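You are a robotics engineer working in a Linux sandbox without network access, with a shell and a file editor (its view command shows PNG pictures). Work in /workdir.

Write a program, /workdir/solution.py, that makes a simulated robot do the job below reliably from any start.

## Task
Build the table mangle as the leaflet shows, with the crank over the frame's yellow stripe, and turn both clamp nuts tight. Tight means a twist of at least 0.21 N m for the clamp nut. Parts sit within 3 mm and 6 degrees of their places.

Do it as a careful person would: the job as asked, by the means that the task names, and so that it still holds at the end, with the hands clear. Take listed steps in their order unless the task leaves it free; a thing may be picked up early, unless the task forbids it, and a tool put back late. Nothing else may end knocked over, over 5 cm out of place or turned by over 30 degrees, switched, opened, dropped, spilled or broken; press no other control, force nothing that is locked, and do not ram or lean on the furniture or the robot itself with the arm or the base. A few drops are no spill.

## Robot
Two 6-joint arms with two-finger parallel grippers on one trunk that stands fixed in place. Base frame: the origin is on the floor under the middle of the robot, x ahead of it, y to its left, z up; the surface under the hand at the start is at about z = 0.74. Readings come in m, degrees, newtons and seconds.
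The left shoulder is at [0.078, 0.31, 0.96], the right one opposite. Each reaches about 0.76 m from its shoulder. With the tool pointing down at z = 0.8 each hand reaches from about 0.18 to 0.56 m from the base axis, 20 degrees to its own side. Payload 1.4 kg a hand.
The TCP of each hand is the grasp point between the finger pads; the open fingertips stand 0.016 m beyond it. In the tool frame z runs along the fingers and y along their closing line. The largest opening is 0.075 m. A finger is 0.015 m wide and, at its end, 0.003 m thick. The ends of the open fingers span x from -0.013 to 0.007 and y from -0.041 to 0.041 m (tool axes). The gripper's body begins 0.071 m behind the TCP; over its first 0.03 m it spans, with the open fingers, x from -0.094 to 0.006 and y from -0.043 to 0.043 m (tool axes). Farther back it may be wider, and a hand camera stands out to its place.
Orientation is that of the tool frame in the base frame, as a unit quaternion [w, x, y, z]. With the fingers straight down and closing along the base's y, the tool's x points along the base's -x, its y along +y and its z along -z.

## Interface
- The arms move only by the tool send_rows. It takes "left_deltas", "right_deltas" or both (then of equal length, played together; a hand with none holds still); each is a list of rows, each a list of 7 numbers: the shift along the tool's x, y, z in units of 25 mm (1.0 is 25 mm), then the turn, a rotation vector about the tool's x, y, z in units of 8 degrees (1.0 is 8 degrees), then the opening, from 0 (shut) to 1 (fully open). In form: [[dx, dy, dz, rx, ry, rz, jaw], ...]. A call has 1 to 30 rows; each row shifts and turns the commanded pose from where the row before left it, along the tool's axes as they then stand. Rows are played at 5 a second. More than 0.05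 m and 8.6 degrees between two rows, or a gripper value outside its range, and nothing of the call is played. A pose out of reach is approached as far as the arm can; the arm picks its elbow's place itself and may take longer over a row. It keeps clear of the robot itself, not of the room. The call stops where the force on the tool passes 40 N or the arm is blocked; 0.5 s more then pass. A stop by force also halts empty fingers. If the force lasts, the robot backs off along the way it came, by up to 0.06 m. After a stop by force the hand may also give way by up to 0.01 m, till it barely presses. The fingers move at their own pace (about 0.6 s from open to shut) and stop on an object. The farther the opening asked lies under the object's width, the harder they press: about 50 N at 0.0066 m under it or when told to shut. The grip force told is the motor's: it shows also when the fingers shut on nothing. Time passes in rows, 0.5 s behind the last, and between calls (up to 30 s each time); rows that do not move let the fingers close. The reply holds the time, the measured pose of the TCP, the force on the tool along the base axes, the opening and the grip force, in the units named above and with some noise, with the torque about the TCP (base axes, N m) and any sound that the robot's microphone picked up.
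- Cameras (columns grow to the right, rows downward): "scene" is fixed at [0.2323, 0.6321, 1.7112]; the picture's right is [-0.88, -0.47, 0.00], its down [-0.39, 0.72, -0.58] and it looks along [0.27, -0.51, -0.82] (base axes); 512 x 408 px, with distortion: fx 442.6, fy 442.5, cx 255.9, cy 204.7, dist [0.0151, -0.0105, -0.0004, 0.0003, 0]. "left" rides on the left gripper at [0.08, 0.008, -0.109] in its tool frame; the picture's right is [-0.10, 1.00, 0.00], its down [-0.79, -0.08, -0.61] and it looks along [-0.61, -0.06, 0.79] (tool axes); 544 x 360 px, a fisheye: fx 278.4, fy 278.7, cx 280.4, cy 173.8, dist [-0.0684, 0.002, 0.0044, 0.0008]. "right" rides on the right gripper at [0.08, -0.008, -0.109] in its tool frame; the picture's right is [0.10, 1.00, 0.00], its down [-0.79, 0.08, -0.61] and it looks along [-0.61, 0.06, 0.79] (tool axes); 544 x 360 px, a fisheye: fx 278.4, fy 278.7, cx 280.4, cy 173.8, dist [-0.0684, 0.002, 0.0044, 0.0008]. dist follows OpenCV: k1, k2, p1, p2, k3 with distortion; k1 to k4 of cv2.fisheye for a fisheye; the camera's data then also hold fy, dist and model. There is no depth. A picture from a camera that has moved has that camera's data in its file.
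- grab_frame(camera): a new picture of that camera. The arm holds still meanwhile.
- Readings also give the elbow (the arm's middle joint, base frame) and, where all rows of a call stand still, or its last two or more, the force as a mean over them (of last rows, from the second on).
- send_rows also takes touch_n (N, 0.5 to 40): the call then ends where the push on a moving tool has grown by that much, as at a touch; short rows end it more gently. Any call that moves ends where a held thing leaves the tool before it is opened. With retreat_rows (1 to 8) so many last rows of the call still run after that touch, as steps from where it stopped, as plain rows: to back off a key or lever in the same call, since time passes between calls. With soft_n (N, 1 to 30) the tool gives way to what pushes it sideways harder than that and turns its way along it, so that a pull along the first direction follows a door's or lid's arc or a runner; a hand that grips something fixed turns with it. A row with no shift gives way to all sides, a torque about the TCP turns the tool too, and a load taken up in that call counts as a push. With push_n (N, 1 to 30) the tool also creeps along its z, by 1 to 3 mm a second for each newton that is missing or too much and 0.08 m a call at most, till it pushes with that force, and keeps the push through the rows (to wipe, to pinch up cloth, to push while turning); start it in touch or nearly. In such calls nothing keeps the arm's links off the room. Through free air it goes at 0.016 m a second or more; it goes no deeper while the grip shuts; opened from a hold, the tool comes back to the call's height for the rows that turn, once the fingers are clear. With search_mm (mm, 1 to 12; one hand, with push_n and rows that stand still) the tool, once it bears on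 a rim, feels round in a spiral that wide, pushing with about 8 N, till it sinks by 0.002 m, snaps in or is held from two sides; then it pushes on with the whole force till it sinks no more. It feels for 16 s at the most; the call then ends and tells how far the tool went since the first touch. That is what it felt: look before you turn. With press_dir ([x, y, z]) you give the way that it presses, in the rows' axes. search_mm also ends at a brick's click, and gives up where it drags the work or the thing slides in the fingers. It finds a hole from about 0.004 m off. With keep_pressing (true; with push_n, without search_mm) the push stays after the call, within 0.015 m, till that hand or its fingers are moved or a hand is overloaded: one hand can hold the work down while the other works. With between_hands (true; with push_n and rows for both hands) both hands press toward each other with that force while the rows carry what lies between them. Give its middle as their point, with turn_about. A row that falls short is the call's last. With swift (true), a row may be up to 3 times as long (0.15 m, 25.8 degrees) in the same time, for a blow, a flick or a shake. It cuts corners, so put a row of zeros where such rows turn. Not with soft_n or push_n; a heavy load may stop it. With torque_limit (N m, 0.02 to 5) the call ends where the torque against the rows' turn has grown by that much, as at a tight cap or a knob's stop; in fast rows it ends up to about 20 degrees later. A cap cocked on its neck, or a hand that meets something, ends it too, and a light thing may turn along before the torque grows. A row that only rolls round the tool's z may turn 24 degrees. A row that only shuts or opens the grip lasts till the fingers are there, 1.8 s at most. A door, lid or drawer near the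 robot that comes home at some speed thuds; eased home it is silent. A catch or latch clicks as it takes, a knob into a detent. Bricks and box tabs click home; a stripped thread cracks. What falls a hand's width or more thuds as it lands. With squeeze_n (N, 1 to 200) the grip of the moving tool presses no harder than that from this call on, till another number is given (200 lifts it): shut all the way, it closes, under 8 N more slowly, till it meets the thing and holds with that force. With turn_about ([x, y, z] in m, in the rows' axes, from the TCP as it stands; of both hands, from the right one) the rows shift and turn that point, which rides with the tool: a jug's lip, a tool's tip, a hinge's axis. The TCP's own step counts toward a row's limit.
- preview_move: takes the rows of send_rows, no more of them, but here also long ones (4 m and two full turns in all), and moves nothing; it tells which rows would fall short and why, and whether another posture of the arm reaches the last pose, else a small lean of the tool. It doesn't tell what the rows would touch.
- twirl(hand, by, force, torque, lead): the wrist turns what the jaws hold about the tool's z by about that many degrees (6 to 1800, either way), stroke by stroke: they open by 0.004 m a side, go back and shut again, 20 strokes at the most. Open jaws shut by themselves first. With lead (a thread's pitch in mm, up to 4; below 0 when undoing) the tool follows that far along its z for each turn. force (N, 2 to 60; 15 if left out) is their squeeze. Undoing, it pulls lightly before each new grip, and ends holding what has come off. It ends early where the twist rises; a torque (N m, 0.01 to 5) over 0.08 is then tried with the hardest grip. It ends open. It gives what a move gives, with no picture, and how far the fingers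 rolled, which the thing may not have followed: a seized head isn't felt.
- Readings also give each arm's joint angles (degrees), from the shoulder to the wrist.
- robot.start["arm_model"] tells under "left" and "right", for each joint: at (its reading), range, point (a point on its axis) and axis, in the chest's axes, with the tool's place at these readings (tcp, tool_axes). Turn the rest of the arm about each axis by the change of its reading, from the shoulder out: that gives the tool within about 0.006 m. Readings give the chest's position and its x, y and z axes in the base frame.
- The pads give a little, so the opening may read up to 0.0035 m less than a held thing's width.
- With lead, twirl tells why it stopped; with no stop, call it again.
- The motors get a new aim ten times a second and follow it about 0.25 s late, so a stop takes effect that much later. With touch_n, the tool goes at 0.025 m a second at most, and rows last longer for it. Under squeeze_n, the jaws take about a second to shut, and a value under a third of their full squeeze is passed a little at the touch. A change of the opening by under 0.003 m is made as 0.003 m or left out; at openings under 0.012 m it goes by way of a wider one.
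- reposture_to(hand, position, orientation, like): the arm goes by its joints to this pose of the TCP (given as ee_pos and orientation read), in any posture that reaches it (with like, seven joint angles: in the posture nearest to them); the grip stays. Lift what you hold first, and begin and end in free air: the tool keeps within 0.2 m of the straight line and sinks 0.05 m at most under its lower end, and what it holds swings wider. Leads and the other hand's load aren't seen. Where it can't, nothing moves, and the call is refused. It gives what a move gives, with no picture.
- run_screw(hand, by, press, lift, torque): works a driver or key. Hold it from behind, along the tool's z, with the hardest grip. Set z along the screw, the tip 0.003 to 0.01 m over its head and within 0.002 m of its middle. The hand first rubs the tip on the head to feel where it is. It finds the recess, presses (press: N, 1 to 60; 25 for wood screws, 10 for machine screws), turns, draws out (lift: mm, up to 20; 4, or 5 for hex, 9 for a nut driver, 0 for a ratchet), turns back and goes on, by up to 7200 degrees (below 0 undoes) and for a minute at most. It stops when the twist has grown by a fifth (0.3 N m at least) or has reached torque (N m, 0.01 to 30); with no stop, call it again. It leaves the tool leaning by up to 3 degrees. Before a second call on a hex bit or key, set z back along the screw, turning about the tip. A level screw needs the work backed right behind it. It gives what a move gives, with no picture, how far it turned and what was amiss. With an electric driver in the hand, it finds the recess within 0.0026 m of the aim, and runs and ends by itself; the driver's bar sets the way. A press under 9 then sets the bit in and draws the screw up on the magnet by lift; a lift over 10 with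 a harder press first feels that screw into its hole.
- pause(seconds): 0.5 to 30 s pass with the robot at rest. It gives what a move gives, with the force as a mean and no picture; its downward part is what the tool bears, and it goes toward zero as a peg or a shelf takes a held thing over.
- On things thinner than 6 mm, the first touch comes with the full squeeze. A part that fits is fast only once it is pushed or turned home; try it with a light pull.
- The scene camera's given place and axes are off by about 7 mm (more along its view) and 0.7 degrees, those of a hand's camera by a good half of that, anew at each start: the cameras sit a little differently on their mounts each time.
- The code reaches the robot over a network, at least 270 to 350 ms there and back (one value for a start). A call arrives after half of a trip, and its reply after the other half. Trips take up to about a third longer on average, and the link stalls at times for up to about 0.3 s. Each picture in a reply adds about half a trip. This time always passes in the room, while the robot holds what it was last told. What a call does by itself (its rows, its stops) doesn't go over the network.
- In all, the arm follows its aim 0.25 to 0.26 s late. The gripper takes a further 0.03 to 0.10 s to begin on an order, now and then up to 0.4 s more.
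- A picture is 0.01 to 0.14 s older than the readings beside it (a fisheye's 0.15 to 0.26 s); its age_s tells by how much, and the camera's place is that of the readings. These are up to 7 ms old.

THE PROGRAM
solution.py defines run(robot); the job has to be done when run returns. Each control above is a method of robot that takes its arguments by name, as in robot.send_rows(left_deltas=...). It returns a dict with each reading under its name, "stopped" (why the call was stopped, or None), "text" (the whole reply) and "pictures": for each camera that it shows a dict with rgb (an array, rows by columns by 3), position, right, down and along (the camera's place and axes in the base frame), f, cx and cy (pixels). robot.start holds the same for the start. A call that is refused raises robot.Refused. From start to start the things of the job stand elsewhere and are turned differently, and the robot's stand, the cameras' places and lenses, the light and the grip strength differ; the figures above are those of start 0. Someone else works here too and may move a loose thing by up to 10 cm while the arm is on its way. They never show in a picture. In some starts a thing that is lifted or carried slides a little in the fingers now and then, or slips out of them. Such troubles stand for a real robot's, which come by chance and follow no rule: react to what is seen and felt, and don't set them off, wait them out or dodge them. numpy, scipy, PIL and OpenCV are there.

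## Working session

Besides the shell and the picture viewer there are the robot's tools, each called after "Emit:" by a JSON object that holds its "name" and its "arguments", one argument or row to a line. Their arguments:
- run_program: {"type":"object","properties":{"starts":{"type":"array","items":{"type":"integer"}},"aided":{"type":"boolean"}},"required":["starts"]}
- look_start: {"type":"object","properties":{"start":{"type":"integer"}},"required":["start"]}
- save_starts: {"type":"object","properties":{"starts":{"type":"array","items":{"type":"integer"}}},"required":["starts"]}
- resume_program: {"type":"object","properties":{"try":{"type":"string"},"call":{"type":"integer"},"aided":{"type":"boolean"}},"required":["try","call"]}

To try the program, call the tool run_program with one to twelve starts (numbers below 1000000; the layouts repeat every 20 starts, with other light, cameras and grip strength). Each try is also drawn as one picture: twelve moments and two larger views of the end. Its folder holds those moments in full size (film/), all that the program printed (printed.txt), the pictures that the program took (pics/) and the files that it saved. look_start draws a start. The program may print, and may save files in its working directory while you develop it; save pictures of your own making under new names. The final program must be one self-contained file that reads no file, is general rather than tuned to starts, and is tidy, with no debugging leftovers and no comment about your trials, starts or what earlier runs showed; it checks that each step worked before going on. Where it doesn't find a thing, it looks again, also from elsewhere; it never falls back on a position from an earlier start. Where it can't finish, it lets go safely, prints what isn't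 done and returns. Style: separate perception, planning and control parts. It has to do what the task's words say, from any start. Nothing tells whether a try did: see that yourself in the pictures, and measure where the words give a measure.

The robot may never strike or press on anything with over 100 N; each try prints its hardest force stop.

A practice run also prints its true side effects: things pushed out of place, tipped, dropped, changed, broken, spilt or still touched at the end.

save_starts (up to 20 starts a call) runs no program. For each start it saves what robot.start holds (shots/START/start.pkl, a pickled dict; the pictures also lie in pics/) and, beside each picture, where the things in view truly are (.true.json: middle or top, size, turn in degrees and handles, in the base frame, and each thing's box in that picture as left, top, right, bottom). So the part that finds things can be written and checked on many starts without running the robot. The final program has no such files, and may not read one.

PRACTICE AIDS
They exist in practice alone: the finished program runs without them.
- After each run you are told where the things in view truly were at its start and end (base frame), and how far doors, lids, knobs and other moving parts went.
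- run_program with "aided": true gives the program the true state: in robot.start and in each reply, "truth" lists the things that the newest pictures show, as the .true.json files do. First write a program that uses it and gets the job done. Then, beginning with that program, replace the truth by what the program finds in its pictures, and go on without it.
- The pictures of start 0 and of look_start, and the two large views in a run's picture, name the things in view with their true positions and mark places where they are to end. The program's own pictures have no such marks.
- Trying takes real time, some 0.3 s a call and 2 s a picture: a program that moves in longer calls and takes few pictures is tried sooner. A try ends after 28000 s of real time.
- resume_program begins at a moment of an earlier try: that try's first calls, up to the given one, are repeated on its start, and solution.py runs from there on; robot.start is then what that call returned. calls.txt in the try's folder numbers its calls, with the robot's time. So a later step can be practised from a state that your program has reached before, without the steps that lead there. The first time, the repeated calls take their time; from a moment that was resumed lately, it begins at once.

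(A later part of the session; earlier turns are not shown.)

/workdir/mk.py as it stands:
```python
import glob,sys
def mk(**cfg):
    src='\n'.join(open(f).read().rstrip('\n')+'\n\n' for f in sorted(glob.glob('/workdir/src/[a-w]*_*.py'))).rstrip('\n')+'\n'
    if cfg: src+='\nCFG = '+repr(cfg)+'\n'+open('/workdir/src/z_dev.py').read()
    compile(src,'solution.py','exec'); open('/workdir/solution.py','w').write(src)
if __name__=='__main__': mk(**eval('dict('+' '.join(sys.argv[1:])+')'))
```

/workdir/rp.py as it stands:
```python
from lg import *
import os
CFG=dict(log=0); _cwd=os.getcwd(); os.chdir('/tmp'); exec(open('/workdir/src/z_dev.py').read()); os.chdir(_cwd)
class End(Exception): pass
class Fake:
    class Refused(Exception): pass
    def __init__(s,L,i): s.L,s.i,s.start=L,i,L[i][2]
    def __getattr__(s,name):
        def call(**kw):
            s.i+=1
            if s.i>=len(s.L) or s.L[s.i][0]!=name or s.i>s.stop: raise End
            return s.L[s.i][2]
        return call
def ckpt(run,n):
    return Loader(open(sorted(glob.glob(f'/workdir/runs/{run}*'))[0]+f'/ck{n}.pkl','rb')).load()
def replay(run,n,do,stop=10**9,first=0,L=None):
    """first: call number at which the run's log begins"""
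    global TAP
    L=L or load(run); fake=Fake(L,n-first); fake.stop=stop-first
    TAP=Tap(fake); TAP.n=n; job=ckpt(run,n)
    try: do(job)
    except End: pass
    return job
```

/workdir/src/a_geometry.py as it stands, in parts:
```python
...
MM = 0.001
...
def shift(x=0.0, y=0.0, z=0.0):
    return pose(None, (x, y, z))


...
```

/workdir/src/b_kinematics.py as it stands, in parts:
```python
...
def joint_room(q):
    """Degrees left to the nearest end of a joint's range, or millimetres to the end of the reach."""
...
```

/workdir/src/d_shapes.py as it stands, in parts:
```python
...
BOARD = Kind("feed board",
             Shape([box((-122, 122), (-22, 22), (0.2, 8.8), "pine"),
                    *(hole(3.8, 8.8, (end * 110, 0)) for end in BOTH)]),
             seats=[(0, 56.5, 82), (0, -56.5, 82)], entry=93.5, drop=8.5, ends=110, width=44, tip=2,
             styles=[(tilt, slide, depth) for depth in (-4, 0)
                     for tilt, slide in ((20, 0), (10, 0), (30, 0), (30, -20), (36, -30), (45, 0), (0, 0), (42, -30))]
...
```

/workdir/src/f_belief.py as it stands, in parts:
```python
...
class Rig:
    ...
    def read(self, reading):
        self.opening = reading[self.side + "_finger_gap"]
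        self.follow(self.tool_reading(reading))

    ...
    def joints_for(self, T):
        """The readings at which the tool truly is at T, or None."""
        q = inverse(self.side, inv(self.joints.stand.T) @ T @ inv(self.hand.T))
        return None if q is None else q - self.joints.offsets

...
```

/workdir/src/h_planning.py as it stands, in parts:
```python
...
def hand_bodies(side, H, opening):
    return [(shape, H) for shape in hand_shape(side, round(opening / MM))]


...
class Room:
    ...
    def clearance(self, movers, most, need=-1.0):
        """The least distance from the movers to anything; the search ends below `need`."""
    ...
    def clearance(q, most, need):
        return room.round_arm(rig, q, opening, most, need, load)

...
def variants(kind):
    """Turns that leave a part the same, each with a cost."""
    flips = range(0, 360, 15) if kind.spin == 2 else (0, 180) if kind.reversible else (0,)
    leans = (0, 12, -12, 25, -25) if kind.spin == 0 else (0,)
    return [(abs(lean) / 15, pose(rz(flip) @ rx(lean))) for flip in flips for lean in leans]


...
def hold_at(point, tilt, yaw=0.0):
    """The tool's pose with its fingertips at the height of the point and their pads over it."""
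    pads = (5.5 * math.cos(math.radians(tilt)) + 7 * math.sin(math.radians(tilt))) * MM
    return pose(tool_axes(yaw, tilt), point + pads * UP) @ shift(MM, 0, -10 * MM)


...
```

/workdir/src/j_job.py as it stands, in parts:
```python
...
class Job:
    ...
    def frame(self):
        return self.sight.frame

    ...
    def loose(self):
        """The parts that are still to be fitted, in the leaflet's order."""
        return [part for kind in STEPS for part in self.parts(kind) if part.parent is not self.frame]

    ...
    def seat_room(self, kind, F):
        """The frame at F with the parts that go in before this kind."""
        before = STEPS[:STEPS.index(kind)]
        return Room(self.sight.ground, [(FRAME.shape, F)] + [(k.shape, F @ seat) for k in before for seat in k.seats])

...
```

```bash
cd /workdir && cat src/g2_sight.py && sed -n 1,269p src/g1_ground.py
```

```text
# ======================================================================================
# Perception: keeping track of the things
# ======================================================================================

SUPPORTS = {RACK: (BOARD,), ROLLER_REST: (CRANK_ROLLER, PRESSURE_ROLLER)}
BULKY = (FRAME, BAR, PAN, PRESSURE_ROLLER, CRANK_ROLLER)
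SEARCH_ORDER = (*BULKY, SPRING, NUT, BOARD, BLOCK, *SUPPORTS)
SURE, PLAUSIBLE = 0.85, 0.45
Trial = collections.namedtuple("Trial", "rating kind T cov")


class Sight:
    """Takes pictures and keeps the belief about the arms and the things up to date."""

    def __init__(self, robot, belief, rigs):
        self.robot, self.belief, self.rigs = robot, belief, rigs
        self.things = [Thing(belief, kind) for kind in SEARCH_ORDER for _ in kind.seats or [None]]
        self.frame, self.frame_misses = self.things[0], 0
        self.ground = Ground(np.ones(Ground.CELLS, bool), np.zeros(Ground.CELLS, bool))

    def missing(self):
        """The things of the job whose place isn't known."""
        return [thing for thing in self.things if thing.lost and thing.kind not in SUPPORTS]

    def look(self, rig, fingers=False):
        """Takes a picture. It is older than its reading, so it is taken anew if the hand was still moving."""
        for _ in range(3):
            picture = Picture(self.robot.grab_frame(camera=rig.side)["pictures"][rig.side])
            picture.rig, picture.reading = rig, picture.T @ inv(rig.mount)
            moved = np.greater(gap(forward(rig.side, rig.joints.q), picture.reading), (3.3 * MM, 0.5)).any()
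            rig.follow(picture.reading)
            if not moved:
                break
        picture.hands = {each: (each.shape, each.joints.q) for each in self.rigs}
        return self.place(picture, fingers)

    def place(self, picture, fingers=False):
        """Works out where a hand's picture was taken from, by the frame where that is in view."""
        rig, hand = picture.rig, picture.hands[picture.rig][0]
        rig.follow(picture.reading)
        if fingers:
            fit = Fit(picture, hand, inv(rig.camera.T), rig.hand.doubt(rig.camera), [])
            if fit.score > 0.45:
                self.belief.learn(rig.camera, rig.hand, fit)
        picture.own = [(hand, inv(rig.camera.T))]
        if not self.frame.lost:
            score = self.spot(picture, self.frame, lying(FRAME, self.frame.T, 10, 4))
            if score is not None:
                self.frame_misses = 0 if score > 0.3 else self.frame_misses + 1
        picture.T = rig.camera.pose()
        return picture

    def others(self, picture, thing):
        """What else the picture shows, with poses in its camera."""
        C = inv(picture.rig.camera.pose())
        hands = [(shape, C @ rig.tool_at(q)) for rig, (shape, q) in picture.hands.items() if rig is not picture.rig]
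        return picture.own + hands + [(other.kind.shape, C @ other.pose())
                                      for other in self.things if other is not thing and not other.lost]

    def spot(self, picture, thing, wider=None):
        """Fits a thing where it is believed to be, and learns from that. If the view is good but the fit
        is not, the thing may have shifted by the covariance `wider`.

        Returns the score, or 0 if the thing isn't there, or None if the picture can't tell."""
        camera, others = picture.rig.camera, self.others(picture, thing)
        T, doubt = thing.seen_from(camera)[0], thing.doubt(camera)
        fit = Fit(picture, thing.kind.shape, T, doubt, others)
        least, plenty = (50, 200) if thing is self.frame else (12, 12)
        good_view = np.sum(Outline(picture, thing.kind.shape, T, others).scale < 4) >= plenty
        if wider is not None and good_view and (fit.score < 0.55 or fit.surprise > 3.5):
            shifted = Fit(picture, thing.kind.shape, T, doubt + wider, others)
            needed = max(0.38, fit.score + 0.1 - 0.03 * max(fit.surprise - 1, 0))
            needed = 0.2 + (needed - 0.2) * max(1, min(fit.count / max(shifted.count, 1), 1.5))
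            if shifted.count >= plenty and shifted.score > needed and shifted.surprise < 4:
                thing.loosen(wider)
                fit = shifted
        seen = fit.count >= least and fit.surprise < 5.5 and fit.score > (0.25 if fit.surprise < 3 else 0.35)
        if seen:
            self.belief.learn(camera, thing, fit)
            return fit.score
        return 0 if good_view and (fit.score < 0.18 or thing is self.frame) else None

    def try_out(self, thing, trial, views):
        """Puts a thing as the trial has it and fits it in the views that show it best. Returns how well that goes."""
        probes = apply(trial.T, trial.kind.shape.probes)[None]
        thing.kind = trial.kind
        thing.put(None, trial.T, trial.cov)
        ratings = []
        for view in sorted(views, key=lambda view: -view.look_up(probes, by_depth=True)[1].sum())[:4]:
            picture = view.picture
            picture.rig.follow(picture.reading)
            score = self.spot(picture, thing) or 0
            T, others = thing.seen_from(picture.rig.camera)[0], self.others(picture, thing)
            pattern = view.pattern(thing.kind.shape, T, others) if thing.kind.small else 0
            ratings.append(score and score + 0.5 * (view.agreement(thing.kind, T, others) + pattern))
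            if ratings == [0, 0]:
                break
        return np.mean(ratings)

    def cover_known(self, views):
        for view in views:
            view.picture.rig.follow(view.picture.reading)
            view.cover([body for body in self.others(view.picture, None)
                        if all(body[0] is not kind.shape for kind in SUPPORTS)])

    def rate(self, thing, views, trial):
        """A likely pose as it is after fitting, with a better rating."""
        with self.belief.on_trial():
            rating = 0.3 * trial.rating + self.try_out(thing, trial, views)
            rating -= 0.25 * sum(kind is trial.kind and gap(thing.T, T)[0] < 0.03 for kind, T in thing.not_at)
            return trial._replace(rating=rating, T=pose(thing.T[:3, :3], (*thing.T[:2, 3], trial.T[2, 3])))

    def lies_in(self, views, part):
        """Trials, the best first, for each way in which a small part may lie where it is believed to be."""
        corners = apply(part.pose(), part.kind.shape.corners)
        place = pose(rz(heading(part.pose())), (*corners.mean(0)[:2], corners[:, 2].min()))
        guesses = [Trial(0, lie, place @ pose(rz(yaw)), somewhere_near(lie, 0.5))
                   for lie in part.kind.proper.lies for yaw in range(0, 360, 360 if lie.spin == 2 else 30)]
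        return sorted((self.rate(part, views, guess) for guess in guesses), key=lambda trial: -trial.rating)

    def inspect(self, picture, part, wider):
        """Spots a part on the table. A small one that fits poorly may turn out to lie in another way."""
        score = self.spot(picture, part, wider)
        if part.kind.small and (score or 0) < 0.55:
            views = [View(picture)]
            best = self.lies_in(views, part)[0]
            believed = self.rate(part, views, Trial(0, part.kind, part.pose(), somewhere_near(part.kind, 0.5)))
            if best.rating > max(believed.rating + 0.15, 0.65):
                return self.try_out(part, best, views)
        return score

    def scope(self, kind):
        """The cells and yaws at which to seek a kind. A support lies square under what it bears."""
        known = [thing for thing in self.things if not thing.lost]
        allowed = Ground.distances(self.ground.table if kind in BULKY else self.ground.bare) > 0.02
        if kind not in SUPPORTS:
            allowed &= ~Ground.footprint([thing.body for thing in known if thing.kind.small])
            step = 180 if kind.spin == 2 else 15 if kind.small else 2 if kind is BOARD else 4
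            return allowed, np.arange(0, 180, step)
        borne = [upright(thing.kind, thing.pose()) for thing in known if thing.kind in SUPPORTS[kind]]
        strips = [np.all(np.abs(apply(inv(T), Ground.places(0))[..., :2]) < (0.012, kind.shape.high[1] - 0.02), -1)
                  for T in borne]
        return allowed & np.any(strips, 0), np.array([heading(T) for T in borne] or [0])

    def guesses(self, kind, views, rank, count):
        """First guesses for a kind that lies level at one of its perches."""
        perch, slack = kind.perches[rank]
        places = likely_places(views, kind, perch * MM, self.ground.table, *self.scope(kind), count)
        return [Trial(rating - rank / 3, kind, T, somewhere_near(kind, slack))
                for rating, place in places if rating > 0.6 * places[0][0] for T in ways_to_lie(kind, place)]

    def candidates(self, thing, views):
        """Trials for a thing anywhere on the table, the best first."""
        kind, trials, guesses = thing.kind.proper, [], []
        for rank in range(len(kind.perches)):
            trials += [self.rate(thing, views, guess)
                       for guess in self.guesses(kind, views, rank, 2 if kind is FRAME else 4)]
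            best = max((trial.rating for trial in trials), default=0)
            if best > SURE:
                break
        if thing.fell_from is not None:
            known = [other.body for other in self.things if not other.lost]
            guesses += [Trial(0.5, kind, T, in_own_axes(kind, np.eye(3), spread(4, np.array([7, 3, 3]))))
                        for T in fallen_poses(views, kind, thing.fell_from, known, 8)]
        if thing.fell_from is not None or best < 0.7:
            guesses += [guess for lie in kind.lies[1:] for guess in self.guesses(lie, views, 0, 2)]
        return sorted(trials + [self.rate(thing, views, guess) for guess in guesses], key=lambda trial: -trial.rating)

    def find(self, thing, views):
        """Searches the whole table for a thing. Returns the poses that call for a closer look."""
        self.cover_known(views)
        trials = self.candidates(thing, views)
        if not trials:
            return []
        best = trials[0]
        if best.rating > PLAUSIBLE:
            thing.lost = not self.try_out(thing, best, views)
        rivals = [trial.T for trial in trials if trial.rating > best.rating - 0.2 and gap(best.T, trial.T)[0] > 0.06]
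        settled = best.rating > SURE and not thing.lost and not (thing.kind.small and thing.fell_from is not None)
        return [] if settled or best.rating < PLAUSIBLE / 2 else [best.T, *rivals[:1]]

    def take_stock(self, pictures):
        """Finds what is missing in the pictures of a survey, and maps the table.

        Returns the parts that are in doubt, each with the poses that it may have."""
        now = {rig: forward(rig.side, rig.joints.q) for rig in self.rigs}
        views, doubts = [View(picture) for picture in pictures], {}
        if self.frame.lost:
            self.find(self.frame, views)
            for picture in pictures + pictures:
                self.place(picture)
        if not self.frame.lost:
            for bulky in (True, False):
                self.chart(views)
                for thing in self.things:
                    if thing.lost and (thing.kind in BULKY) == bulky:
                        doubts[thing] = self.find(thing, views)
            self.chart(views)
        for rig, T in now.items():
            rig.follow(T)
        return {thing: poses for thing, poses in doubts.items() if poses and thing.kind not in SUPPORTS}

    def chart(self, views):
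        self.cover_known(views)
        known = [thing.body for thing in self.things if not thing.lost]
        self.ground = map_ground(views, known, self.frame.T[0, 3] + 0.08)
# ======================================================================================
# Perception: the table as the pictures of a survey show it from above
# ======================================================================================

class Ground:
    """Maps, in cells on the plane of the table, of where the table is and where tall things stand."""

    CELL, CORNER, CELLS = 0.0025, np.array([0.1, -0.8]), (320, 640)

    def __init__(self, table, tall):
        self.table, self.bare = table, table & ~tall
        self.tall_distance = self.distances(~tall)

    @classmethod
    def places(cls, height):
        x, y = (np.indices(cls.CELLS) + 0.5) * cls.CELL + cls.CORNER[:, None, None]
        return np.dstack([x, y, np.full_like(x, TABLE + height)]).astype("f4")

    @classmethod
    def distances(cls, free):
        return cv2.distanceTransform(free.astype("u1"), cv2.DIST_L2, 5) * cls.CELL

    @classmethod
    def lookup(cls, image, points):
        cells = np.clip(((points[..., :2] - cls.CORNER) / cls.CELL).astype(int), 0, np.array(cls.CELLS) - 1)
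        return image[cells[..., 0], cells[..., 1]]

    @classmethod
    def relief(cls, bodies):
        """How high the bodies reach over each cell, or 0."""
        heights = np.zeros(cls.CELLS, "f4")
        solids = [apply(T, solid.points) for shape, T in bodies for solid in shape.solids]
        for points in sorted(solids, key=lambda points: points[:, 2].max()):
            cells = (points[:, :2] - cls.CORNER) / cls.CELL
            cv2.fillConvexPoly(heights, cv2.convexHull(cells[:, ::-1].astype("i4")), points[:, 2].max())
        return heights

    @classmethod
    def footprint(cls, bodies):
        return cls.relief(bodies) > 0

    def spare(self, bodies):
        """How far each cell is from the bodies and from the end of the bare table."""
        return self.distances(self.bare & ~self.footprint(bodies))

    def from_tall(self, points):
        return self.lookup(self.tall_distance, points[points[:, 2] < TABLE + 0.3]).min(initial=1.0)


def edge_field(image, floor):
    """The direction of edges as a doubled angle, so that their sign doesn't count."""
    dx, dy = (np.atleast_3d(cv2.Sobel(image, -1, d, 1 - d)) / 8 for d in (1, 0))
    field = np.dstack([np.sum(dx * dx - dy * dy, 2), np.sum(2 * dx * dy, 2)])
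    return field / (np.sum(dx * dx + dy * dy, 2) + floor ** 2)[..., None]


def likeness(contrast, paint):
    """How much (0 to 1) a contrast with the table looks like that of a paint."""
    expected = PAINT_TONES[paint] - PAINT_TONES[PAINT["table"]]
    along, size = np.maximum(contrast @ unit(expected), 0), np.sum(contrast ** 2, -1)
    if paint in (PAINT["pine"], PAINT["table"]):
        return np.clip(1 + contrast[..., 0] / 0.15, 0, 1.3)
    if paint == PAINT["hole"]:
        return np.clip(-contrast[..., 0] / 0.4, -0.2, 2)
    return (along ** 2 / (size + (0.2 * np.linalg.norm(expected) + 0.02) ** 2)) ** 3


class View:
    """A picture of a survey: how it differs from bare wood, and which of it is of use."""

    COARSE = 4

    def __init__(self, picture):
        self.picture = picture
        pixels = (np.dstack(np.meshgrid(*(np.arange(n // self.COARSE) for n in picture.size))) + 0.5) * self.COARSE
        self.rays, self.inside = picture.rays(pixels), picture.inside(pixels)
        self.cover(picture.own)
        coarse = cv2.resize(picture.tone, self.inside.shape[::-1], interpolation=cv2.INTER_AREA)
        weight = self.clear * woodenness(coarse)
        self.hue = np.percentile(coarse[weight >= weight.max() / 2], 60, axis=0)[1:]
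        for _ in range(3):
            sums = cv2.GaussianBlur(np.dstack([coarse * weight[..., None], weight]), (0, 0), 9)
            wood = (sums[..., :3] + 1e-4 * np.median(coarse, (0, 1))) / (sums[..., 3:] + 1e-4)
            weight = self.clear * woodenness(coarse) * np.exp(-np.sum((coarse - wood) ** 2, 2) / 0.15 ** 2)
        self.contrast = picture.tone - cv2.resize(wood, picture.size)

    def cover(self, bodies):
        nearness, self.paints = (a.reshape(self.inside.shape) for a in cast(bodies, self.rays.reshape(-1, 3))[:2])
        self.nearness = nearness.astype("f4")
        self.clear = cv2.erode((self.inside & (nearness == 0)).astype("f4"), np.ones((3, 3)))

    def novelty(self, paint):
        """How much more each coarse pixel looks like the paint than like what is known to be there."""
        contrast = cv2.resize(self.contrast, self.inside.shape[::-1], interpolation=cv2.INTER_AREA)
        known = sum(likeness(contrast, other) * (self.paints == other) for other in np.unique(self.paints))
        return (likeness(contrast, paint) - known).astype("f4")

    def agreement(self, kind, T, others):
        """How much the telling paint of a kind, at T in the camera, stands out there; 0 if it is hidden."""
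        ratings = [0.0]
        for solid in (solid for solid in kind.shape.solids if solid.paint == kind.mark):
            middle = solid.points.mean(0)
            inner, outer = (solid.points + middle) / 2, solid.points + 5 * MM * unit(solid.points - middle)
            rays = unit(apply(T, np.vstack([inner, outer])))
            nearness, paints, _ = cast([(kind.shape, T)], rays)
            pixels = self.picture.project(rays)
            shows = (nearness >= cast(others, rays)[0]) & self.picture.inside(pixels)
            alike = likeness(self.picture.sample(self.contrast, pixels[None])[0], kind.mark)
            on, off = alike[shows & (paints == kind.mark)], alike[shows & (paints != kind.mark)]
            if len(on) > 1 and len(off) > 1:
                ratings.append(on.mean() - off.mean() - 0.15)
        return sum(ratings) / max(len(ratings) - 1, 1)

    def pattern(self, shape, T, others):
        """How well (-1 to 1) the tones within a shape, at T in the camera, go with its paints."""
        middle, steps = apply(T, shape.middle), np.linspace(-1, 1, 25)
        reach = self.picture.focus[0] * shape.radius / np.linalg.norm(middle)
        pixels = self.picture.project(middle) + reach * np.dstack(np.meshgrid(steps, steps))
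        rays = self.picture.rays(pixels.reshape(-1, 2))
        nearness, paints, _ = cast([(shape, T)], rays)
        shows = (nearness > cast(others, rays)[0]).reshape(25, 25) & self.picture.inside(pixels)
        shows = cv2.erode(shows.astype("u1"), np.ones((3, 3))) > 0
        if shows.sum() < 20:
            return 0.0
        both = np.array([PAINT_TONES[paints[shows.ravel()]], self.picture.sample(self.picture.tone, pixels)[shows]])
        both -= both.mean(1, keepdims=True)
        cov = np.einsum("anc,bnc->ab", both, both) / shows.sum()
        return cov[0, 1] / np.sqrt(np.prod(np.diag(cov) + 0.04 ** 2))

    def sample(self, coarse, pixels):
        return self.picture.sample(coarse, pixels / self.COARSE - 0.5)

    def look_up(self, points, by_depth=False):
        """The pixels of points, given by rows and columns, and how well each is seen.

        What is covered spoils the points before it too, unless this goes by depth."""
        X = apply(inv(self.picture.T).astype("f4"), points)
        pixels, distance = self.picture.project(X), np.linalg.norm(X, axis=-1)
        if by_depth:
            clear = self.sample(self.nearness, pixels) * (distance - 5 * MM) < 1
        else:
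            clear = self.sample(self.clear, pixels)
        return pixels, self.picture.inside(pixels) * clear * 0.01 / distance ** 4


def woodenness(tone, hue=(0.22, 0.42), tolerance=(0.26, 0.24)):
    """How much (0 to 1) a tone looks like the table's, which strong light may bleach."""
    alike = np.exp(-np.sum(((tone[..., 1:] - hue) / tolerance) ** 4, -1))
    return np.maximum(alike, np.clip((tone[..., 0] - 3.58) / 0.05, 0, 1)).astype("f4")


def from_above(views, height, features):
    """The mean over the views of `features(view, pixels)` at each cell of a level plane."""
    total, weights, places = 0, 0, Ground.places(height)
    for view in views:
        pixels, weight = view.look_up(places)
        total, weights = total + features(view, pixels) * weight[..., None], weights + weight
    return (total / (weights[..., None] + 0.003)).astype("f4")


def brink(tone, wood):
    """The first row of the table: behind the last sharp, straight step in tone, or else where the wood begins."""
    steps = np.percentile(np.linalg.norm(tone[4:] - tone[:-4], axis=2), 28, axis=1)
    if steps.max() > 0.15:
        return np.flatnonzero(steps > max(0.15, 0.6 * steps.max()))[-1] + 3
    share = wood.mean(1)
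    return np.argmin(np.r_[0, np.cumsum(share - 0.4 * share.max())]) + 2


def table_cells(tone, wood):
    """The cells inside the near, the right and the left edge of the table."""
    near, table = brink(tone[:160, 120:-120], wood[:160]), np.zeros(Ground.CELLS, bool)
    strips = [image[near:near + 160].swapaxes(0, 1) for image in (tone, wood)]
    right, left = (brink(*(strip[::way][:200] for strip in strips)) for way in (1, -1))
    table[near:-2, right:-left] = True
    return table


def map_ground(views, known, front):
    """Maps the table. What isn't wood on it, nor known, behind the line `front` stands tall."""
    def features(view, pixels):
        tone = view.picture.sample(view.picture.tone, pixels)
        wood = woodenness(tone, view.hue, (0.2, 0.33 * view.hue[1]))
        return np.dstack([wood, 1 - wood, tone])

    means, covered = from_above(views, 0, features), Ground.footprint(known)
    wood, strange = np.moveaxis(means[..., :2] > 0.45, 2, 0)
    table = table_cells(means[..., 2:] / (means[..., :2].sum(2, keepdims=True) + 1e-6), wood | covered)
    unknown = Ground.distances(~covered) > 0.03
    strange &= table & unknown & (Ground.places(0)[..., 0] > front)
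    tall = cv2.morphologyEx(strange.astype("u1"), cv2.MORPH_OPEN, np.ones((17, 17)))
    tall = cv2.morphologyEx(tall, cv2.MORPH_CLOSE, np.ones((41, 41)))
    for contour in cv2.findContours(tall, cv2.RETR_EXTERNAL, cv2.CHAIN_APPROX_SIMPLE)[0]:
        cv2.fillConvexPoly(tall, cv2.convexHull(contour), 1)
    return Ground(table, (tall > 0) & unknown)


def stencils(kind, yaws, paints):
    """For each yaw, weights round the middle of a kind, seen from above, for its paints and its edges."""
    half = int(kind.shape.radius / Ground.CELL) + 6
    size = (2 * half + 1,) * 2
    cells = np.dstack([*(np.indices(size) - half) * Ground.CELL, np.full(size, -3.0)])
    nearness, painted, _ = (a.reshape(*size, -1)[..., 0] for a in kind.shape.cast(3 * UP, cells.reshape(-1, 3) / 3))
    layers = [np.where(nearness > 0, np.minimum(3.01 - 1 / np.maximum(nearness, 0.1), 0.03), 0)]
    for paint, width in zip(paints, (12 * MM, 6 * MM)):
        body = (painted == paint) & (nearness > 0)
        ring = ~body & (Ground.distances(~body) < width)
        layers.append(body / body.sum() - ring / ring.sum())
    for yaw in yaws:
        turn = cv2.getRotationMatrix2D((half, half), float(yaw), 1)
        turned = cv2.warpAffine(np.dstack(layers).astype("f4"), turn, size)
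        edges = edge_field(cv2.GaussianBlur(turned[..., 0], (0, 0), 1.0), 1.5 * MM)
        yield np.dstack([turned[..., 1:], edges / np.sum(edges ** 2)])


def likely_places(views, kind, perch, table, allowed, yaws, count):
    """Ratings and poses at which the views show the colour and outline of a kind, the best first."""
    paints = [kind.paint] + [kind.mark] * (kind is BOARD)

    def features(view, pixels):
        contrast = view.picture.sample(view.contrast, pixels)
        return np.dstack([*(likeness(contrast, paint) for paint in paints), edge_field(contrast, 0.03)])

    maps = from_above(views, perch + (kind.level or min(kind.shape.high[2], 0.012)), features)
    maps *= Ground.distances(table)[..., None] > 8 * MM
    ratings = [sum(cv2.filter2D(maps[..., k], -1, weights[..., k]) for k in range(maps.shape[2]))
               for weights in stencils(kind, yaws, paints)]
    rating, yaw = np.max(ratings, 0) * allowed, yaws[np.argmax(ratings, 0)]
    places, found = Ground.places(perch + kind.level), []
    for _ in range(count):
        cell = np.unravel_index(rating.argmax(), rating.shape)
        T = pose(rz(yaw[cell]), places[cell])
        found.append((rating[cell], T))
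        rating[np.all(np.abs(apply(inv(T), places)[..., :2]) < np.maximum(0.2 * kind.shape.high[:2], 0.016), -1)] = 0
    return found


def ways_to_lie(kind, T):
    """The poses that a thing may have at a likely place."""
    rolls = (74, -74) if kind is CRANK_ROLLER else (0,)
    flips = range(0, 360, 360 if kind.reversible else 180 if kind is kind.proper else 30)
    return [T @ pose(rz(flip) @ rx(roll)) for flip in flips for roll in rolls]


def fallen_poses(views, kind, T, known, count):
    """Poses for a part that fell from T and lies, level or not, on whatever was below."""
    relief, random = np.maximum(Ground.relief(known), TABLE), np.random.default_rng(0)
    body = next(solid for solid in kind.shape.solids if solid.paint == kind.paint).points
    spots = random.uniform(body.min(0), body.max(0), (150, 3))
    novelties, best = [view.novelty(kind.paint) for view in views], np.array([[*T[:2, 3], heading(T), 0, 0]])
    for width in np.outer([1, 0.5, 0.3, 0.2, 0.12, 0.08], [0.04, 0.04, 25, 10, 70 if kind is CRANK_ROLLER else 18]):
        tries = best[random.integers(len(best), size=2000)] + random.normal(size=(2000, 5)) * width
        turns = Rotation.from_euler("ZYX", tries[:, 2:], True).as_matrix()
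        places = np.c_[tries[:, :2], np.zeros(len(tries))]
        points = kind.shape.probes @ turns.transpose(0, 2, 1) + places[:, None]
        places[:, 2] = (Ground.lookup(relief, points) - points[..., 2]).max(1)
        points, explained = spots @ turns.transpose(0, 2, 1) + places[:, None], 0
        for view, novelty in zip(views, novelties):
            pixels, weight = view.look_up(points, by_depth=True)
            spread_out = pixels - pixels.mean(1, keepdims=True)
            area = np.sqrt(np.abs(np.linalg.det(spread_out.transpose(0, 2, 1) @ spread_out)))
            explained = explained + area * np.mean((weight > 0) * view.sample(novelty, pixels), 1)
        order = np.argsort(-explained / np.abs(explained).max() + 2 * places[:, 2])
        best = tries[order[:60]]
    poses = []
    for k in order[:300]:
        T = pose(turns[k], places[k])
        poses += [T] if all(np.any(np.greater(gap(T, other), (0.006, 6))) for other in poses) else []
    return poses[:count]
```

```bash
cd /workdir && sed -n 329,352p runs/048_start78*/dev.txt | cut -c1-200; ls runs | tail -15; python mk.py "ck='/workdir/runs/048_start78/ck391.pkl', do='BOARD.styles=[(42,-30,-4)]; [quiet(job) for _ in range(1)]'"; ls -d runs/048_start78*
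```

```text
[391 1075s] ===== fit_part feed board
[391 1075s]   offset [561.8 -67.3] ends [546.8 128.7 -68.6] [372.8 -86.4 -67.3]
[391 1075s] take feed board right (30, -20, -4) cost 9.5
[394 1086s]   spot r feed board True sc 0.55 n 206 su 4.1 mo [ 1.6 -2.7  1.8 -0.4 -0.7 -0.2] / sc 0.72 n 204 su 1.8 mo [ 4.8 -2.5  0.4 -0.2 -0.7 -0.2] err [ 4.3 -0.7  0.5] fr [ 1.4  1.8 -0. ]
[396 1096s]   align 1 calls, miss [-0.5  0.8  0.3]
[397 1098s]   jaws right 43.1 F 50.1
[399 1100s]   spot r feed board True sc 0.69 n 288 su 0.9 err [ 1.7 -0.7  0.8] fr [ 1.4  1.8 -0. ]
[399 1100s] insert right right (30, -20, -4) cost 9.5
[403 1115s]   spot r frame True sc 0.37 n 220 su 1.7 / sc 0.43 n 217 su 1.1 mo [1.5 1.2 0.2 0.2 0.1 0. ] err [ 1.4  1.8 -0. ] fr [ 1.4  1.8 -0. ]
[403 1115s]   spot r feed board True sc 0.58 n 293 su 0.7 err [2.4 1.3 1.6] fr [ 1.4  1.8 -0. ]
[405 1124s]   align 2 calls, miss [0.2 0.4 0. ] [-0.2  0.4 -0.3]
[406 1124s]   spot r feed board True sc 0.55 n 296 su 1.2 / sc 0.54 n 298 su 0.4 err [1.2 2.  1.1] fr [ 1.4  1.8 -0. ]
[407 1128s]   rest [-1.2 -1.2 -8.7] [-1.1 -1.2 -6.3]
[408 1131s]   rest [-0.6  0.2  3.8] [-0.4  0.2  3.8]
[409 1136s]   home [-0.3  0.6  4.3] [-0.4  0.6  2.4]
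[410 1136s]   spot r feed board True sc 0.60 n 292 su 0.7 err [2.  1.8 0.7] fr [ 1.4  1.8 -0. ]
[410 1136s]   offset [0.7 4.1] ends [-0.6  0.4  4.1] [-0.6 -0.1  2.2]
[410 1136s] let_go right frame
[412 1140s]   jaws right 49.0 F 0.0
[414 1141s]   spot r frame True sc 0.46 n 240 su 1.0 / sc 0.47 n 237 su 1.2 err [ 1.4  1.8 -0. ] fr [ 1.4  1.8 -0. ]
[414 1141s]   spot r feed board True sc 0.50 n 182 su 3.2 mo [-0.9  2.5 -4.1 -0.6  0.5  0.1] / sc 0.67 n 180 su 1.3 mo [ 0.5  2.6 -4.8 -0.5  0.4  0.1] err [1.5 2.1 1.2] fr [ 1.4  1.8 -0. ]
[414 1141s]   offset [1.1 1.2] ends [-0.9 -0.1  1.2] [-0.9 -0.5  0.1]
[414 1141s]   spot r feed board True sc 0.50 n 182 su 3.2 mo [-0.9  2.5 -4.1 -0.6  0.5  0.1] / sc 0.67 n 180 su 1.3 mo [ 0.5  2.6 -4.8 -0.5  0.4  0.1] err [1.5 2.1 1.2] fr [ 1.4  1.8 -0. ]
[414 1141s] DONE feed board (array([-1., 56., 86.]), 0, 0) (array([ -0., -57.,  86.]), 0, 0)
050_start1005
050_start1006
050_start1007
050_start1008
050_start1009
051_start2010
051_start2011
051_start2012
051_start2013
051_start2014
051_start2015
051_start2016
051_start2017
051_start2018
051_start2019
runs/048_start78
```

Emit:
{"name": "resume_program", "arguments": {
  "try": "048_start78",
  "call": 391,
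  "aided": true
}}

```text
start 78: the program ran to its end; ended at 1302 s after 78 calls; force stops 0; side effects: none; picture: runs/052_start78/film.png
truly, at the start (base frame, m): mangle frame middle [0.63, -0.041, 0.836], turned -72.0 degrees; crank roller middle [0.621, 0.178, 0.759], turned 0.0 degrees; pressure roller middle [0.588, 0.267, 0.766], turned 0.0 degrees; drip pan middle [0.56, 0.437, 0.75], turned -3.0 degrees; mangle top bar middle [0.604, -0.301, 0.767], turned -169.0 degrees; bearing block middle [0.44, 0.02, 0.753], turned 74.0 degrees; feed board middle [0.544, -0.469, 0.758], turned 10.0 degrees; rubber spring middle [0.478, -0.144, 0.748], turned -130.0 degrees; bearing block middle [0.482, -0.066, 0.753], turned 177.0 degrees; feed board middle [0.531, -0.395, 0.758], turned 10.0 degrees; rubber spring middle [0.562, -0.222, 0.748], turned -94.0 degrees; clamp nut middle [0.432, 0.132, 0.747], turned 27.0 degrees; clamp nut middle [0.411, -0.209, 0.747], turned 81.0 degrees; ribbed board middle [0.529, -0.385, 0.747], turned -80.0 degrees; roller rest middle [0.588, 0.232, 0.754], turned -90.0 degrees
truly, at the end (base frame, m): mangle frame middle [0.477, -0.008, 0.836], turned -92.0 degrees; crank roller middle [0.459, -0.04, 0.81], turned -92.0 degrees; pressure roller middle [0.477, -0.008, 0.86], turned -92.0 degrees; drip pan middle [0.476, -0.008, 0.762], turned -92.0 degrees; mangle top bar middle [0.604, -0.301, 0.767], turned -169.0 degrees; bearing block middle [0.474, -0.118, 0.886], turned 88.0 degrees; feed board middle [0.601, -0.17, 0.744], turned 16.0 degrees; rubber spring middle [0.479, 0.102, 0.899], turned -114.0 degrees; bearing block middle [0.48, 0.102, 0.886], turned -92.0 degrees; feed board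 middle [0.42, -0.006, 0.826], turned 88.0 degrees; rubber spring middle [0.472, -0.118, 0.899], turned -97.0 degrees; clamp nut middle [0.428, 0.199, 0.747], turned 43.0 degrees; clamp nut middle [0.421, -0.228, 0.747], turned 10.0 degrees; ribbed board middle [0.529, -0.385, 0.747], turned -80.0 degrees
[460 1273s] SETBACK a feed board doesn't go in
[469 1301s] NOTE fitted 8 tight 0
[469 1301s] end, cpu 9
```

```bash
cd /workdir && cut -c1-220 runs/052_start78/dev.txt
```

```text
[391 1075s] ===== fit_part feed board
[391 1075s]   offset [561.8 -67.3] ends [546.8 128.7 -68.6] [372.8 -86.4 -67.3]
[391 1075s] take feed board right (42, -30, -4) cost 4.1
[394 1086s]   spot r feed board True sc 0.49 n 209 su 3.0 mo [ 1.9 -1.6  1.  -0.3 -0.6 -0.1] / sc 0.63 n 209 su 1.8 mo [ 2.7 -1.6  0.4 -0.2 -0.7 -0.2] err [ 2.2 -0.1  0.6] fr [ 1.4  1.8 -0. ]
[396 1096s]   align 1 calls, miss [-0.7  1.1 -0.1]
[397 1098s]   jaws right 43.2 F 50.1
[399 1099s]   spot r feed board True sc 0.61 n 247 su 0.9 err [1.9 0.3 0.4] fr [ 1.4  1.8 -0. ]
[399 1099s] insert right right (42, -30, -4) cost 4.1
[403 1115s]   spot r frame True sc 0.48 n 357 su 2.4 / sc 0.49 n 358 su 1.9 err [ 1.4  1.7 -0. ] fr [ 1.4  1.7 -0. ]
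[403 1115s]   spot r feed board True sc 0.63 n 252 su 0.5 err [1.9 1.8 0.4] fr [ 1.4  1.7 -0. ]
[405 1124s]   align 2 calls, miss [0.6 0.5 0.2] [-0.1  0.5 -0.4]
[406 1124s]   spot r frame True sc 0.48 n 351 su 1.4 / sc 0.48 n 352 su 1.1 err [ 1.4  1.8 -0. ] fr [ 1.4  1.8 -0. ]
[406 1124s]   spot r feed board True sc 0.64 n 251 su 0.3 err [1.  2.3 0.7] fr [ 1.4  1.8 -0. ]
[407 1128s]   rest [0.7 0.8 1.2] [1.  0.8 1.1]
[408 1131s]   rub [ 0.5 -1.4 -2.5] [-1.3 -1.4 -1.5]
[409 1134s]   rub [-0.1 -2.5 -7.4] [-0.5 -2.5 -2.6]
[410 1138s]   rest [-1.   1.2  8.1] [-0.8  1.2  7.8]
[411 1142s]   home [-0.3  1.1  9.4] [-0.7  1.1  7.7]
[412 1142s]   spot r frame True sc 0.52 n 317 su 2.0 / sc 0.52 n 319 su 1.7 err [ 1.4  1.7 -0. ] fr [ 1.4  1.7 -0. ]
[412 1142s]   spot r feed board True sc 0.62 n 251 su 0.9 err [1.1 2.1 0.4] fr [ 1.4  1.7 -0. ]
[412 1142s]   offset [1.  9.5] ends [-0.9  0.4  9.5] [-0.9  0.   8.3]
[413 1148s] turn_to left feed board
[415 1152s]   spot r frame True sc 0.46 n 355 su 3.5 mo [ 0.2  0.9  1.4  0.   0.1 -0.1] / sc 0.45 n 357 su 2.8 err [1.9 1.5 0. ] fr [1.9 1.5 0. ]
[415 1152s]   spot r feed board True sc 0.66 n 247 su 0.5 err [1.9 1.9 0.8] fr [1.9 1.5 0. ]
[416 1152s]   spot l feed board True sc 0.58 n 130 su 1.5 err [1.6 1.6 0.8] fr [1.7 1.4 0. ]
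[417 1157s]   rest [-1.4 -1.5  1.1] [-2.  -1.5  2.2]
[418 1160s]   rub [-0.5 -2.1 -3.5] [-1.3 -2.1 -0.4]
[419 1163s]   rub [-1.2 -2.1 -5.3] [-0.7 -2.1 -0.9]
[420 1166s]   rub [-0.2 -2.1 -4.5] [-1.6 -2.  -1.4]
[421 1170s]   rub [-0.4 -1.8 -6.7] [-1.1 -1.8 -2.1]
[422 1173s]   rub [-0.6 -1.4 -5.2] [-0.7 -1.3 -1.5]
[423 1176s]   rub [-0.2 -0.6 -6.5] [-1.8 -0.5 -1.4]
[424 1179s]   rub [-1.1 -2.5 -3.7] [-0.8 -2.5 -1.7]
[425 1184s] turn_to left feed board
[427 1186s]   spot r frame True sc 0.52 n 370 su 1.0 / sc 0.51 n 370 su 0.9 err [1.7 1.5 0. ] fr [1.7 1.5 0. ]
[427 1186s]   spot r feed board True sc 0.63 n 251 su 0.3 err [1.7 1.7 0. ] fr [1.7 1.5 0. ]
[428 1186s]   spot l frame True sc 0.52 n 266 su 1.8 / sc 0.51 n 275 su 1.2 err [1.9 1.6 0. ] fr [1.9 1.6 0. ]
[428 1186s]   spot l feed board True sc 0.72 n 118 su 1.4 err [2.  1.8 0.1] fr [1.9 1.7 0. ]
[429 1192s]   align 1 calls, miss [ 0.7 -0.2  1.1] [ 1.3 -0.2  0.6]
[430 1192s]   spot r frame True sc 0.51 n 357 su 1.1 / sc 0.52 n 355 su 0.4 err [1.9 1.6 0. ] fr [1.9 1.6 0. ]
[430 1192s]   spot r feed board True sc 0.64 n 247 su 0.3 err [ 2.1  2.1 -0.1] fr [1.9 1.6 0. ]
[431 1192s]   spot l frame True sc 0.51 n 270 su 0.8 / sc 0.52 n 273 su 0.6 err [1.9 1.6 0. ] fr [1.9 1.6 0. ]
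[431 1192s]   spot l feed board True sc 0.68 n 113 su 1.0 err [ 2.2  2.  -0.1] fr [1.9 1.7 0. ]
[432 1197s]   rest [-1.4 -0.7 -1.9] [-1.3 -0.7  0.2]
[433 1200s]   rub [ 0.1 -2.4 -3.2] [-1.  -2.4 -0.2]
[434 1203s]   rub [-0.4 -2.4 -5. ] [-0.4 -2.4 -1. ]
[435 1206s]   rub [ 0.3 -2.  -4.1] [-0.7 -2.  -1.2]
[436 1210s]   rub [-0.1 -2.1 -8.1] [-0.6 -2.1 -3.4]
[437 1212s]   rest [-1.9  0.6  7.1] [-1.7  0.6  8.5]
[438 1217s]   home [-1.   1.   9.9] [-1.1  1.   8.8]
[439 1217s]   spot r frame True sc 0.51 n 319 su 1.5 / sc 0.51 n 319 su 1.1 err [ 1.8  1.6 -0. ] fr [ 1.8  1.6 -0. ]
[439 1217s]   spot r feed board True sc 0.63 n 246 su 1.5 err [2.4 1.7 0.7] fr [ 1.8  1.6 -0. ]
[440 1217s]   spot l frame True sc 0.53 n 262 su 1.0 / sc 0.53 n 260 su 0.7 err [ 1.8  1.6 -0. ] fr [ 1.8  1.6 -0. ]
[440 1217s]   spot l feed board True sc 0.68 n 113 su 0.6 err [2.4 1.6 0.7] fr [ 1.8  1.6 -0. ]
[440 1217s]   offset [0.7 9.4] ends [-0.7  0.1  8.9] [-0.7  0.   9.4]
[441 1223s] turn_to left feed board
[443 1225s]   spot r frame True sc 0.50 n 387 su 2.0 / sc 0.51 n 384 su 1.9 err [2.1 1.4 0. ] fr [2.1 1.4 0. ]
[443 1225s]   spot r feed board True sc 0.64 n 247 su 0.4 err [1.9 1.7 1.2] fr [2.1 1.4 0. ]
[444 1225s]   spot l feed board True sc 0.61 n 104 su 1.9 err [1.9 1.6 0.2] fr [2.  1.4 0. ]
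[446 1235s]   align 2 calls, miss [-0.2  0.3  3. ] [0.1 0.3 2.8]
[447 1235s]   spot r frame True sc 0.54 n 361 su 2.2 / sc 0.52 n 362 su 0.3 err [2.  1.5 0. ] fr [2.  1.5 0. ]
[447 1235s]   spot r feed board True sc 0.63 n 251 su 0.3 err [2.3 2.4 0.9] fr [2.  1.5 0. ]
[448 1235s]   spot l frame True sc 0.54 n 299 su 1.6 / sc 0.56 n 295 su 1.0 err [2.  1.5 0. ] fr [2.  1.5 0. ]
[448 1235s]   spot l feed board True sc 0.60 n 91 su 1.4 err [2.5 2.3 0.1] fr [2.  1.5 0. ]
[449 1239s]   rest [ 1.3 -0.1  1.6] [ 1.2 -0.1  2. ]
[450 1242s]   rub [ 4.2 -1.   1.9] [ 1.5 -0.9  2. ]
[451 1246s]   rub [4.3 0.3 2.6] [4.9 0.3 1.6]
[452 1249s]   rub [ 1.2 -1.3  1.1] [-2.5 -1.1  1.5]
[453 1252s]   rub [ 2.1 -0.5 -0.7] [-0.1 -0.4  0.5]
[454 1255s]   rub [ 4.  -0.7 -4.1] [-0.2 -0.6 -1.8]
[455 1259s]   rub [ 7.1  0.2 -5.7] [-1.   0.6 -3.3]
[456 1262s]   rest [ 4.3 -0.6  6.4] [-2.8 -0.3  5.5]
[457 1266s]   home [ 4.5 -0.7  6. ] [-2.9 -0.4  5.1]
[458 1266s]   spot r frame True sc 0.49 n 278 su 2.4 / sc 0.50 n 277 su 1.4 err [2.  1.6 0. ] fr [2.  1.6 0. ]
[458 1266s]   spot r feed board True sc 0.11 n 244 su 2.2 / sc 0.62 n 246 su 0.7 mo [ 1.   0.1  1.6  0.7 -3.2 -0.2] err [1.9 2.5 0.1] fr [2.  1.6 0. ]
[459 1266s]   spot l feed board True sc 0.64 n 87 su 1.4 err [1.9 1.9 0.4] fr [2.  1.5 0. ]
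[459 1266s]   offset [ 8.7 14.1] ends [-0.2  8.7 14.1] [-0.7 -0.   1.6]
[460 1273s] SETBACK a feed board doesn't go in
[460 1273s] put_aside right
[461 1278s] set_down right right (42, -30, -4) cost 0.4
[463 1284s]   spot r frame True sc 0.44 n 430 su 3.3 mo [-3.7  0.7 -1.1 -0.1 -0.1  0. ] / sc 0.48 n 437 su 2.4 err [ 4.6  7.3 -0.1] fr [ 4.6  7.3 -0.1]
[463 1284s]   spot r feed board True sc 0.65 n 261 su 0.5 err [2.1 2.6 2.6] fr [ 4.6  7.3 -0.1]
[464 1291s]   lower [2.9 4.3 4.5]
[464 1291s] let_go right
[466 1294s]   jaws right 49.0 F 0.0
[468 1296s]   spot r frame True sc 0.52 n 534 su 1.6 / sc 0.49 n 507 su 2.8 err [ 4.8  7.3 -0.1] fr [ 4.8  7.3 -0.1]
[468 1296s]   spot r feed board True sc 0.61 n 257 su 1.4 err [1.8 2.3 1.8] fr [ 4.8  7.  -0.1]
[469 1301s] NOTE fitted 8 tight 0
[469 1301s] end, cpu 9
```

```bash
cd /workdir && cat > u4.py <<'E'
exec(open('rp.py').read())
job=ckpt('048_start78',391)
part=job.loose()[0]; F0=job.frame.T.copy(); a=job.arms[1]
room=job.seat_room(BOARD,F0)
for tilt,slide,depth in ((20,0,-4),(30,-20,-4),(30,-20,0),(36,-30,-4),(36,-30,0),(39,-30,0),(42,-30,-4),(42,-30,0),(42,-30,1),(45,-30,0),(42,-60,0),(42,-80,0),(45,-100,0),(30,-105,0)):
    hold=hold_at(np.array([slide*MM,0,BOARD.tip+depth*MM]),tilt); out=[]; rooms=[]
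    for dx in (0,.01,.02,.03,.04):
        best=max(((min(joint_room(a.joints_for(shift(dx,0,h)@F0@part.seat@turn@hold)) for h in (0,.0195)),i) for i,(_,turn) in enumerate(variants(BOARD))))
        rooms.append(round(best[0]))
        if dx==0: turn=variants(BOARD)[best[1]][1]
    H=F0@part.seat@turn@hold
    for op in (.049,.044):
        out.append([round(room.clearance([hand_bodies('right',shift(z=h*MM)@H,op)[0]],.03)*1e3,1) for h in (0,3.3,6,8.7)])
    print(tilt,slide,depth,*out,rooms)
E
python u4.py
```

```text
Traceback (most recent call last):
  File "/workdir/u4.py", line 9, in <module>
    rooms.append(round(best[0]))
                 ~~~~~^^^^^^^^^
OverflowError: cannot convert float infinity to integer
```

```bash
cd /workdir && sed -i 's/round(best\[0\])/round(max(best[0],-9))/' u4.py && python u4.py
```

```text
20 0 -4 [np.float64(-4.0), np.float64(-2.9), np.float64(-1.9), np.float64(-1.1)] [np.float64(-1.7), np.float64(-0.5), np.float64(0.4), np.float64(1.3)] [-9, -9, -9, -9, -9]
30 -20 -4 [np.float64(-5.3), np.float64(-4.0), np.float64(-3.0), np.float64(-2.0)] [np.float64(-3.0), np.float64(-1.7), np.float64(-0.7), np.float64(0.3)] [11, 2, -9, -9, -9]
30 -20 0 [np.float64(-3.8), np.float64(-2.6), np.float64(-1.5), np.float64(-0.5)] [np.float64(-1.5), np.float64(-0.2), np.float64(0.8), np.float64(1.6)] [10, 1, -9, -9, -9]
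36 -30 -4 [np.float64(-6.4), np.float64(-5.2), np.float64(-4.1), np.float64(-3.0)] [np.float64(-4.2), np.float64(-2.9), np.float64(-1.8), np.float64(-0.7)] [27, 17, 8, -9, -9]
36 -30 0 [np.float64(-4.8), np.float64(-3.6), np.float64(-2.5), np.float64(-1.4)] [np.float64(-2.6), np.float64(-1.3), np.float64(-0.2), np.float64(0.9)] [26, 16, 7, -9, -9]
39 -30 0 [np.float64(-5.6), np.float64(-4.2), np.float64(-3.0), np.float64(-2.0)] [np.float64(-3.2), np.float64(-1.9), np.float64(-0.8), np.float64(0.3)] [32, 22, 13, 3, -9]
42 -30 -4 [np.float64(-8.0), np.float64(-6.7), np.float64(-5.5), np.float64(-4.3)] [np.float64(-5.6), np.float64(-4.4), np.float64(-3.2), np.float64(-2.1)] [38, 29, 19, 10, -9]
42 -30 0 [np.float64(-6.3), np.float64(-4.9), np.float64(-3.8), np.float64(-2.5)] [np.float64(-4.1), np.float64(-2.7), np.float64(-1.5), np.float64(-0.3)] [37, 28, 18, 9, -9]
42 -30 1 [np.float64(-5.9), np.float64(-4.4), np.float64(-3.3), np.float64(-2.2)] [np.float64(-3.7), np.float64(-2.3), np.float64(-1.1), np.float64(0.0)] [37, 28, 18, 8, -9]
45 -30 0 [np.float64(-7.2), np.float64(-5.7), np.float64(-4.5), np.float64(-3.4)] [np.float64(-4.9), np.float64(-3.6), np.float64(-2.4), np.float64(-1.1)] [41, 34, 24, 14, 4]
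42 -60 0 [np.float64(-12.0), np.float64(-12.7), np.float64(-13.2), np.float64(-12.0)] [np.float64(-12.0), np.float64(-12.7), np.float64(-13.2), np.float64(-12.0)] [37, 34, 25, 15, 5]
42 -80 0 [np.float64(-12.3), np.float64(-12.3), np.float64(-10.3), np.float64(-8.2)] [np.float64(-12.3), np.float64(-12.3), np.float64(-10.3), np.float64(-9.3)] [36, 33, 28, 18, 9]
45 -100 0 [np.float64(-6.8), np.float64(-7.1), np.float64(-7.1), np.float64(-8.2)] [np.float64(-8.9), np.float64(-9.3), np.float64(-9.3), np.float64(-9.3)] [36, 34, 31, 25, 15]
30 -105 0 [np.float64(-9.3), np.float64(-6.8), np.float64(-6.8), np.float64(-6.8)] [np.float64(-9.3), np.float64(-9.3), np.float64(-9.3), np.float64(-9.3)] [26, 23, 16, 6, -9]
```

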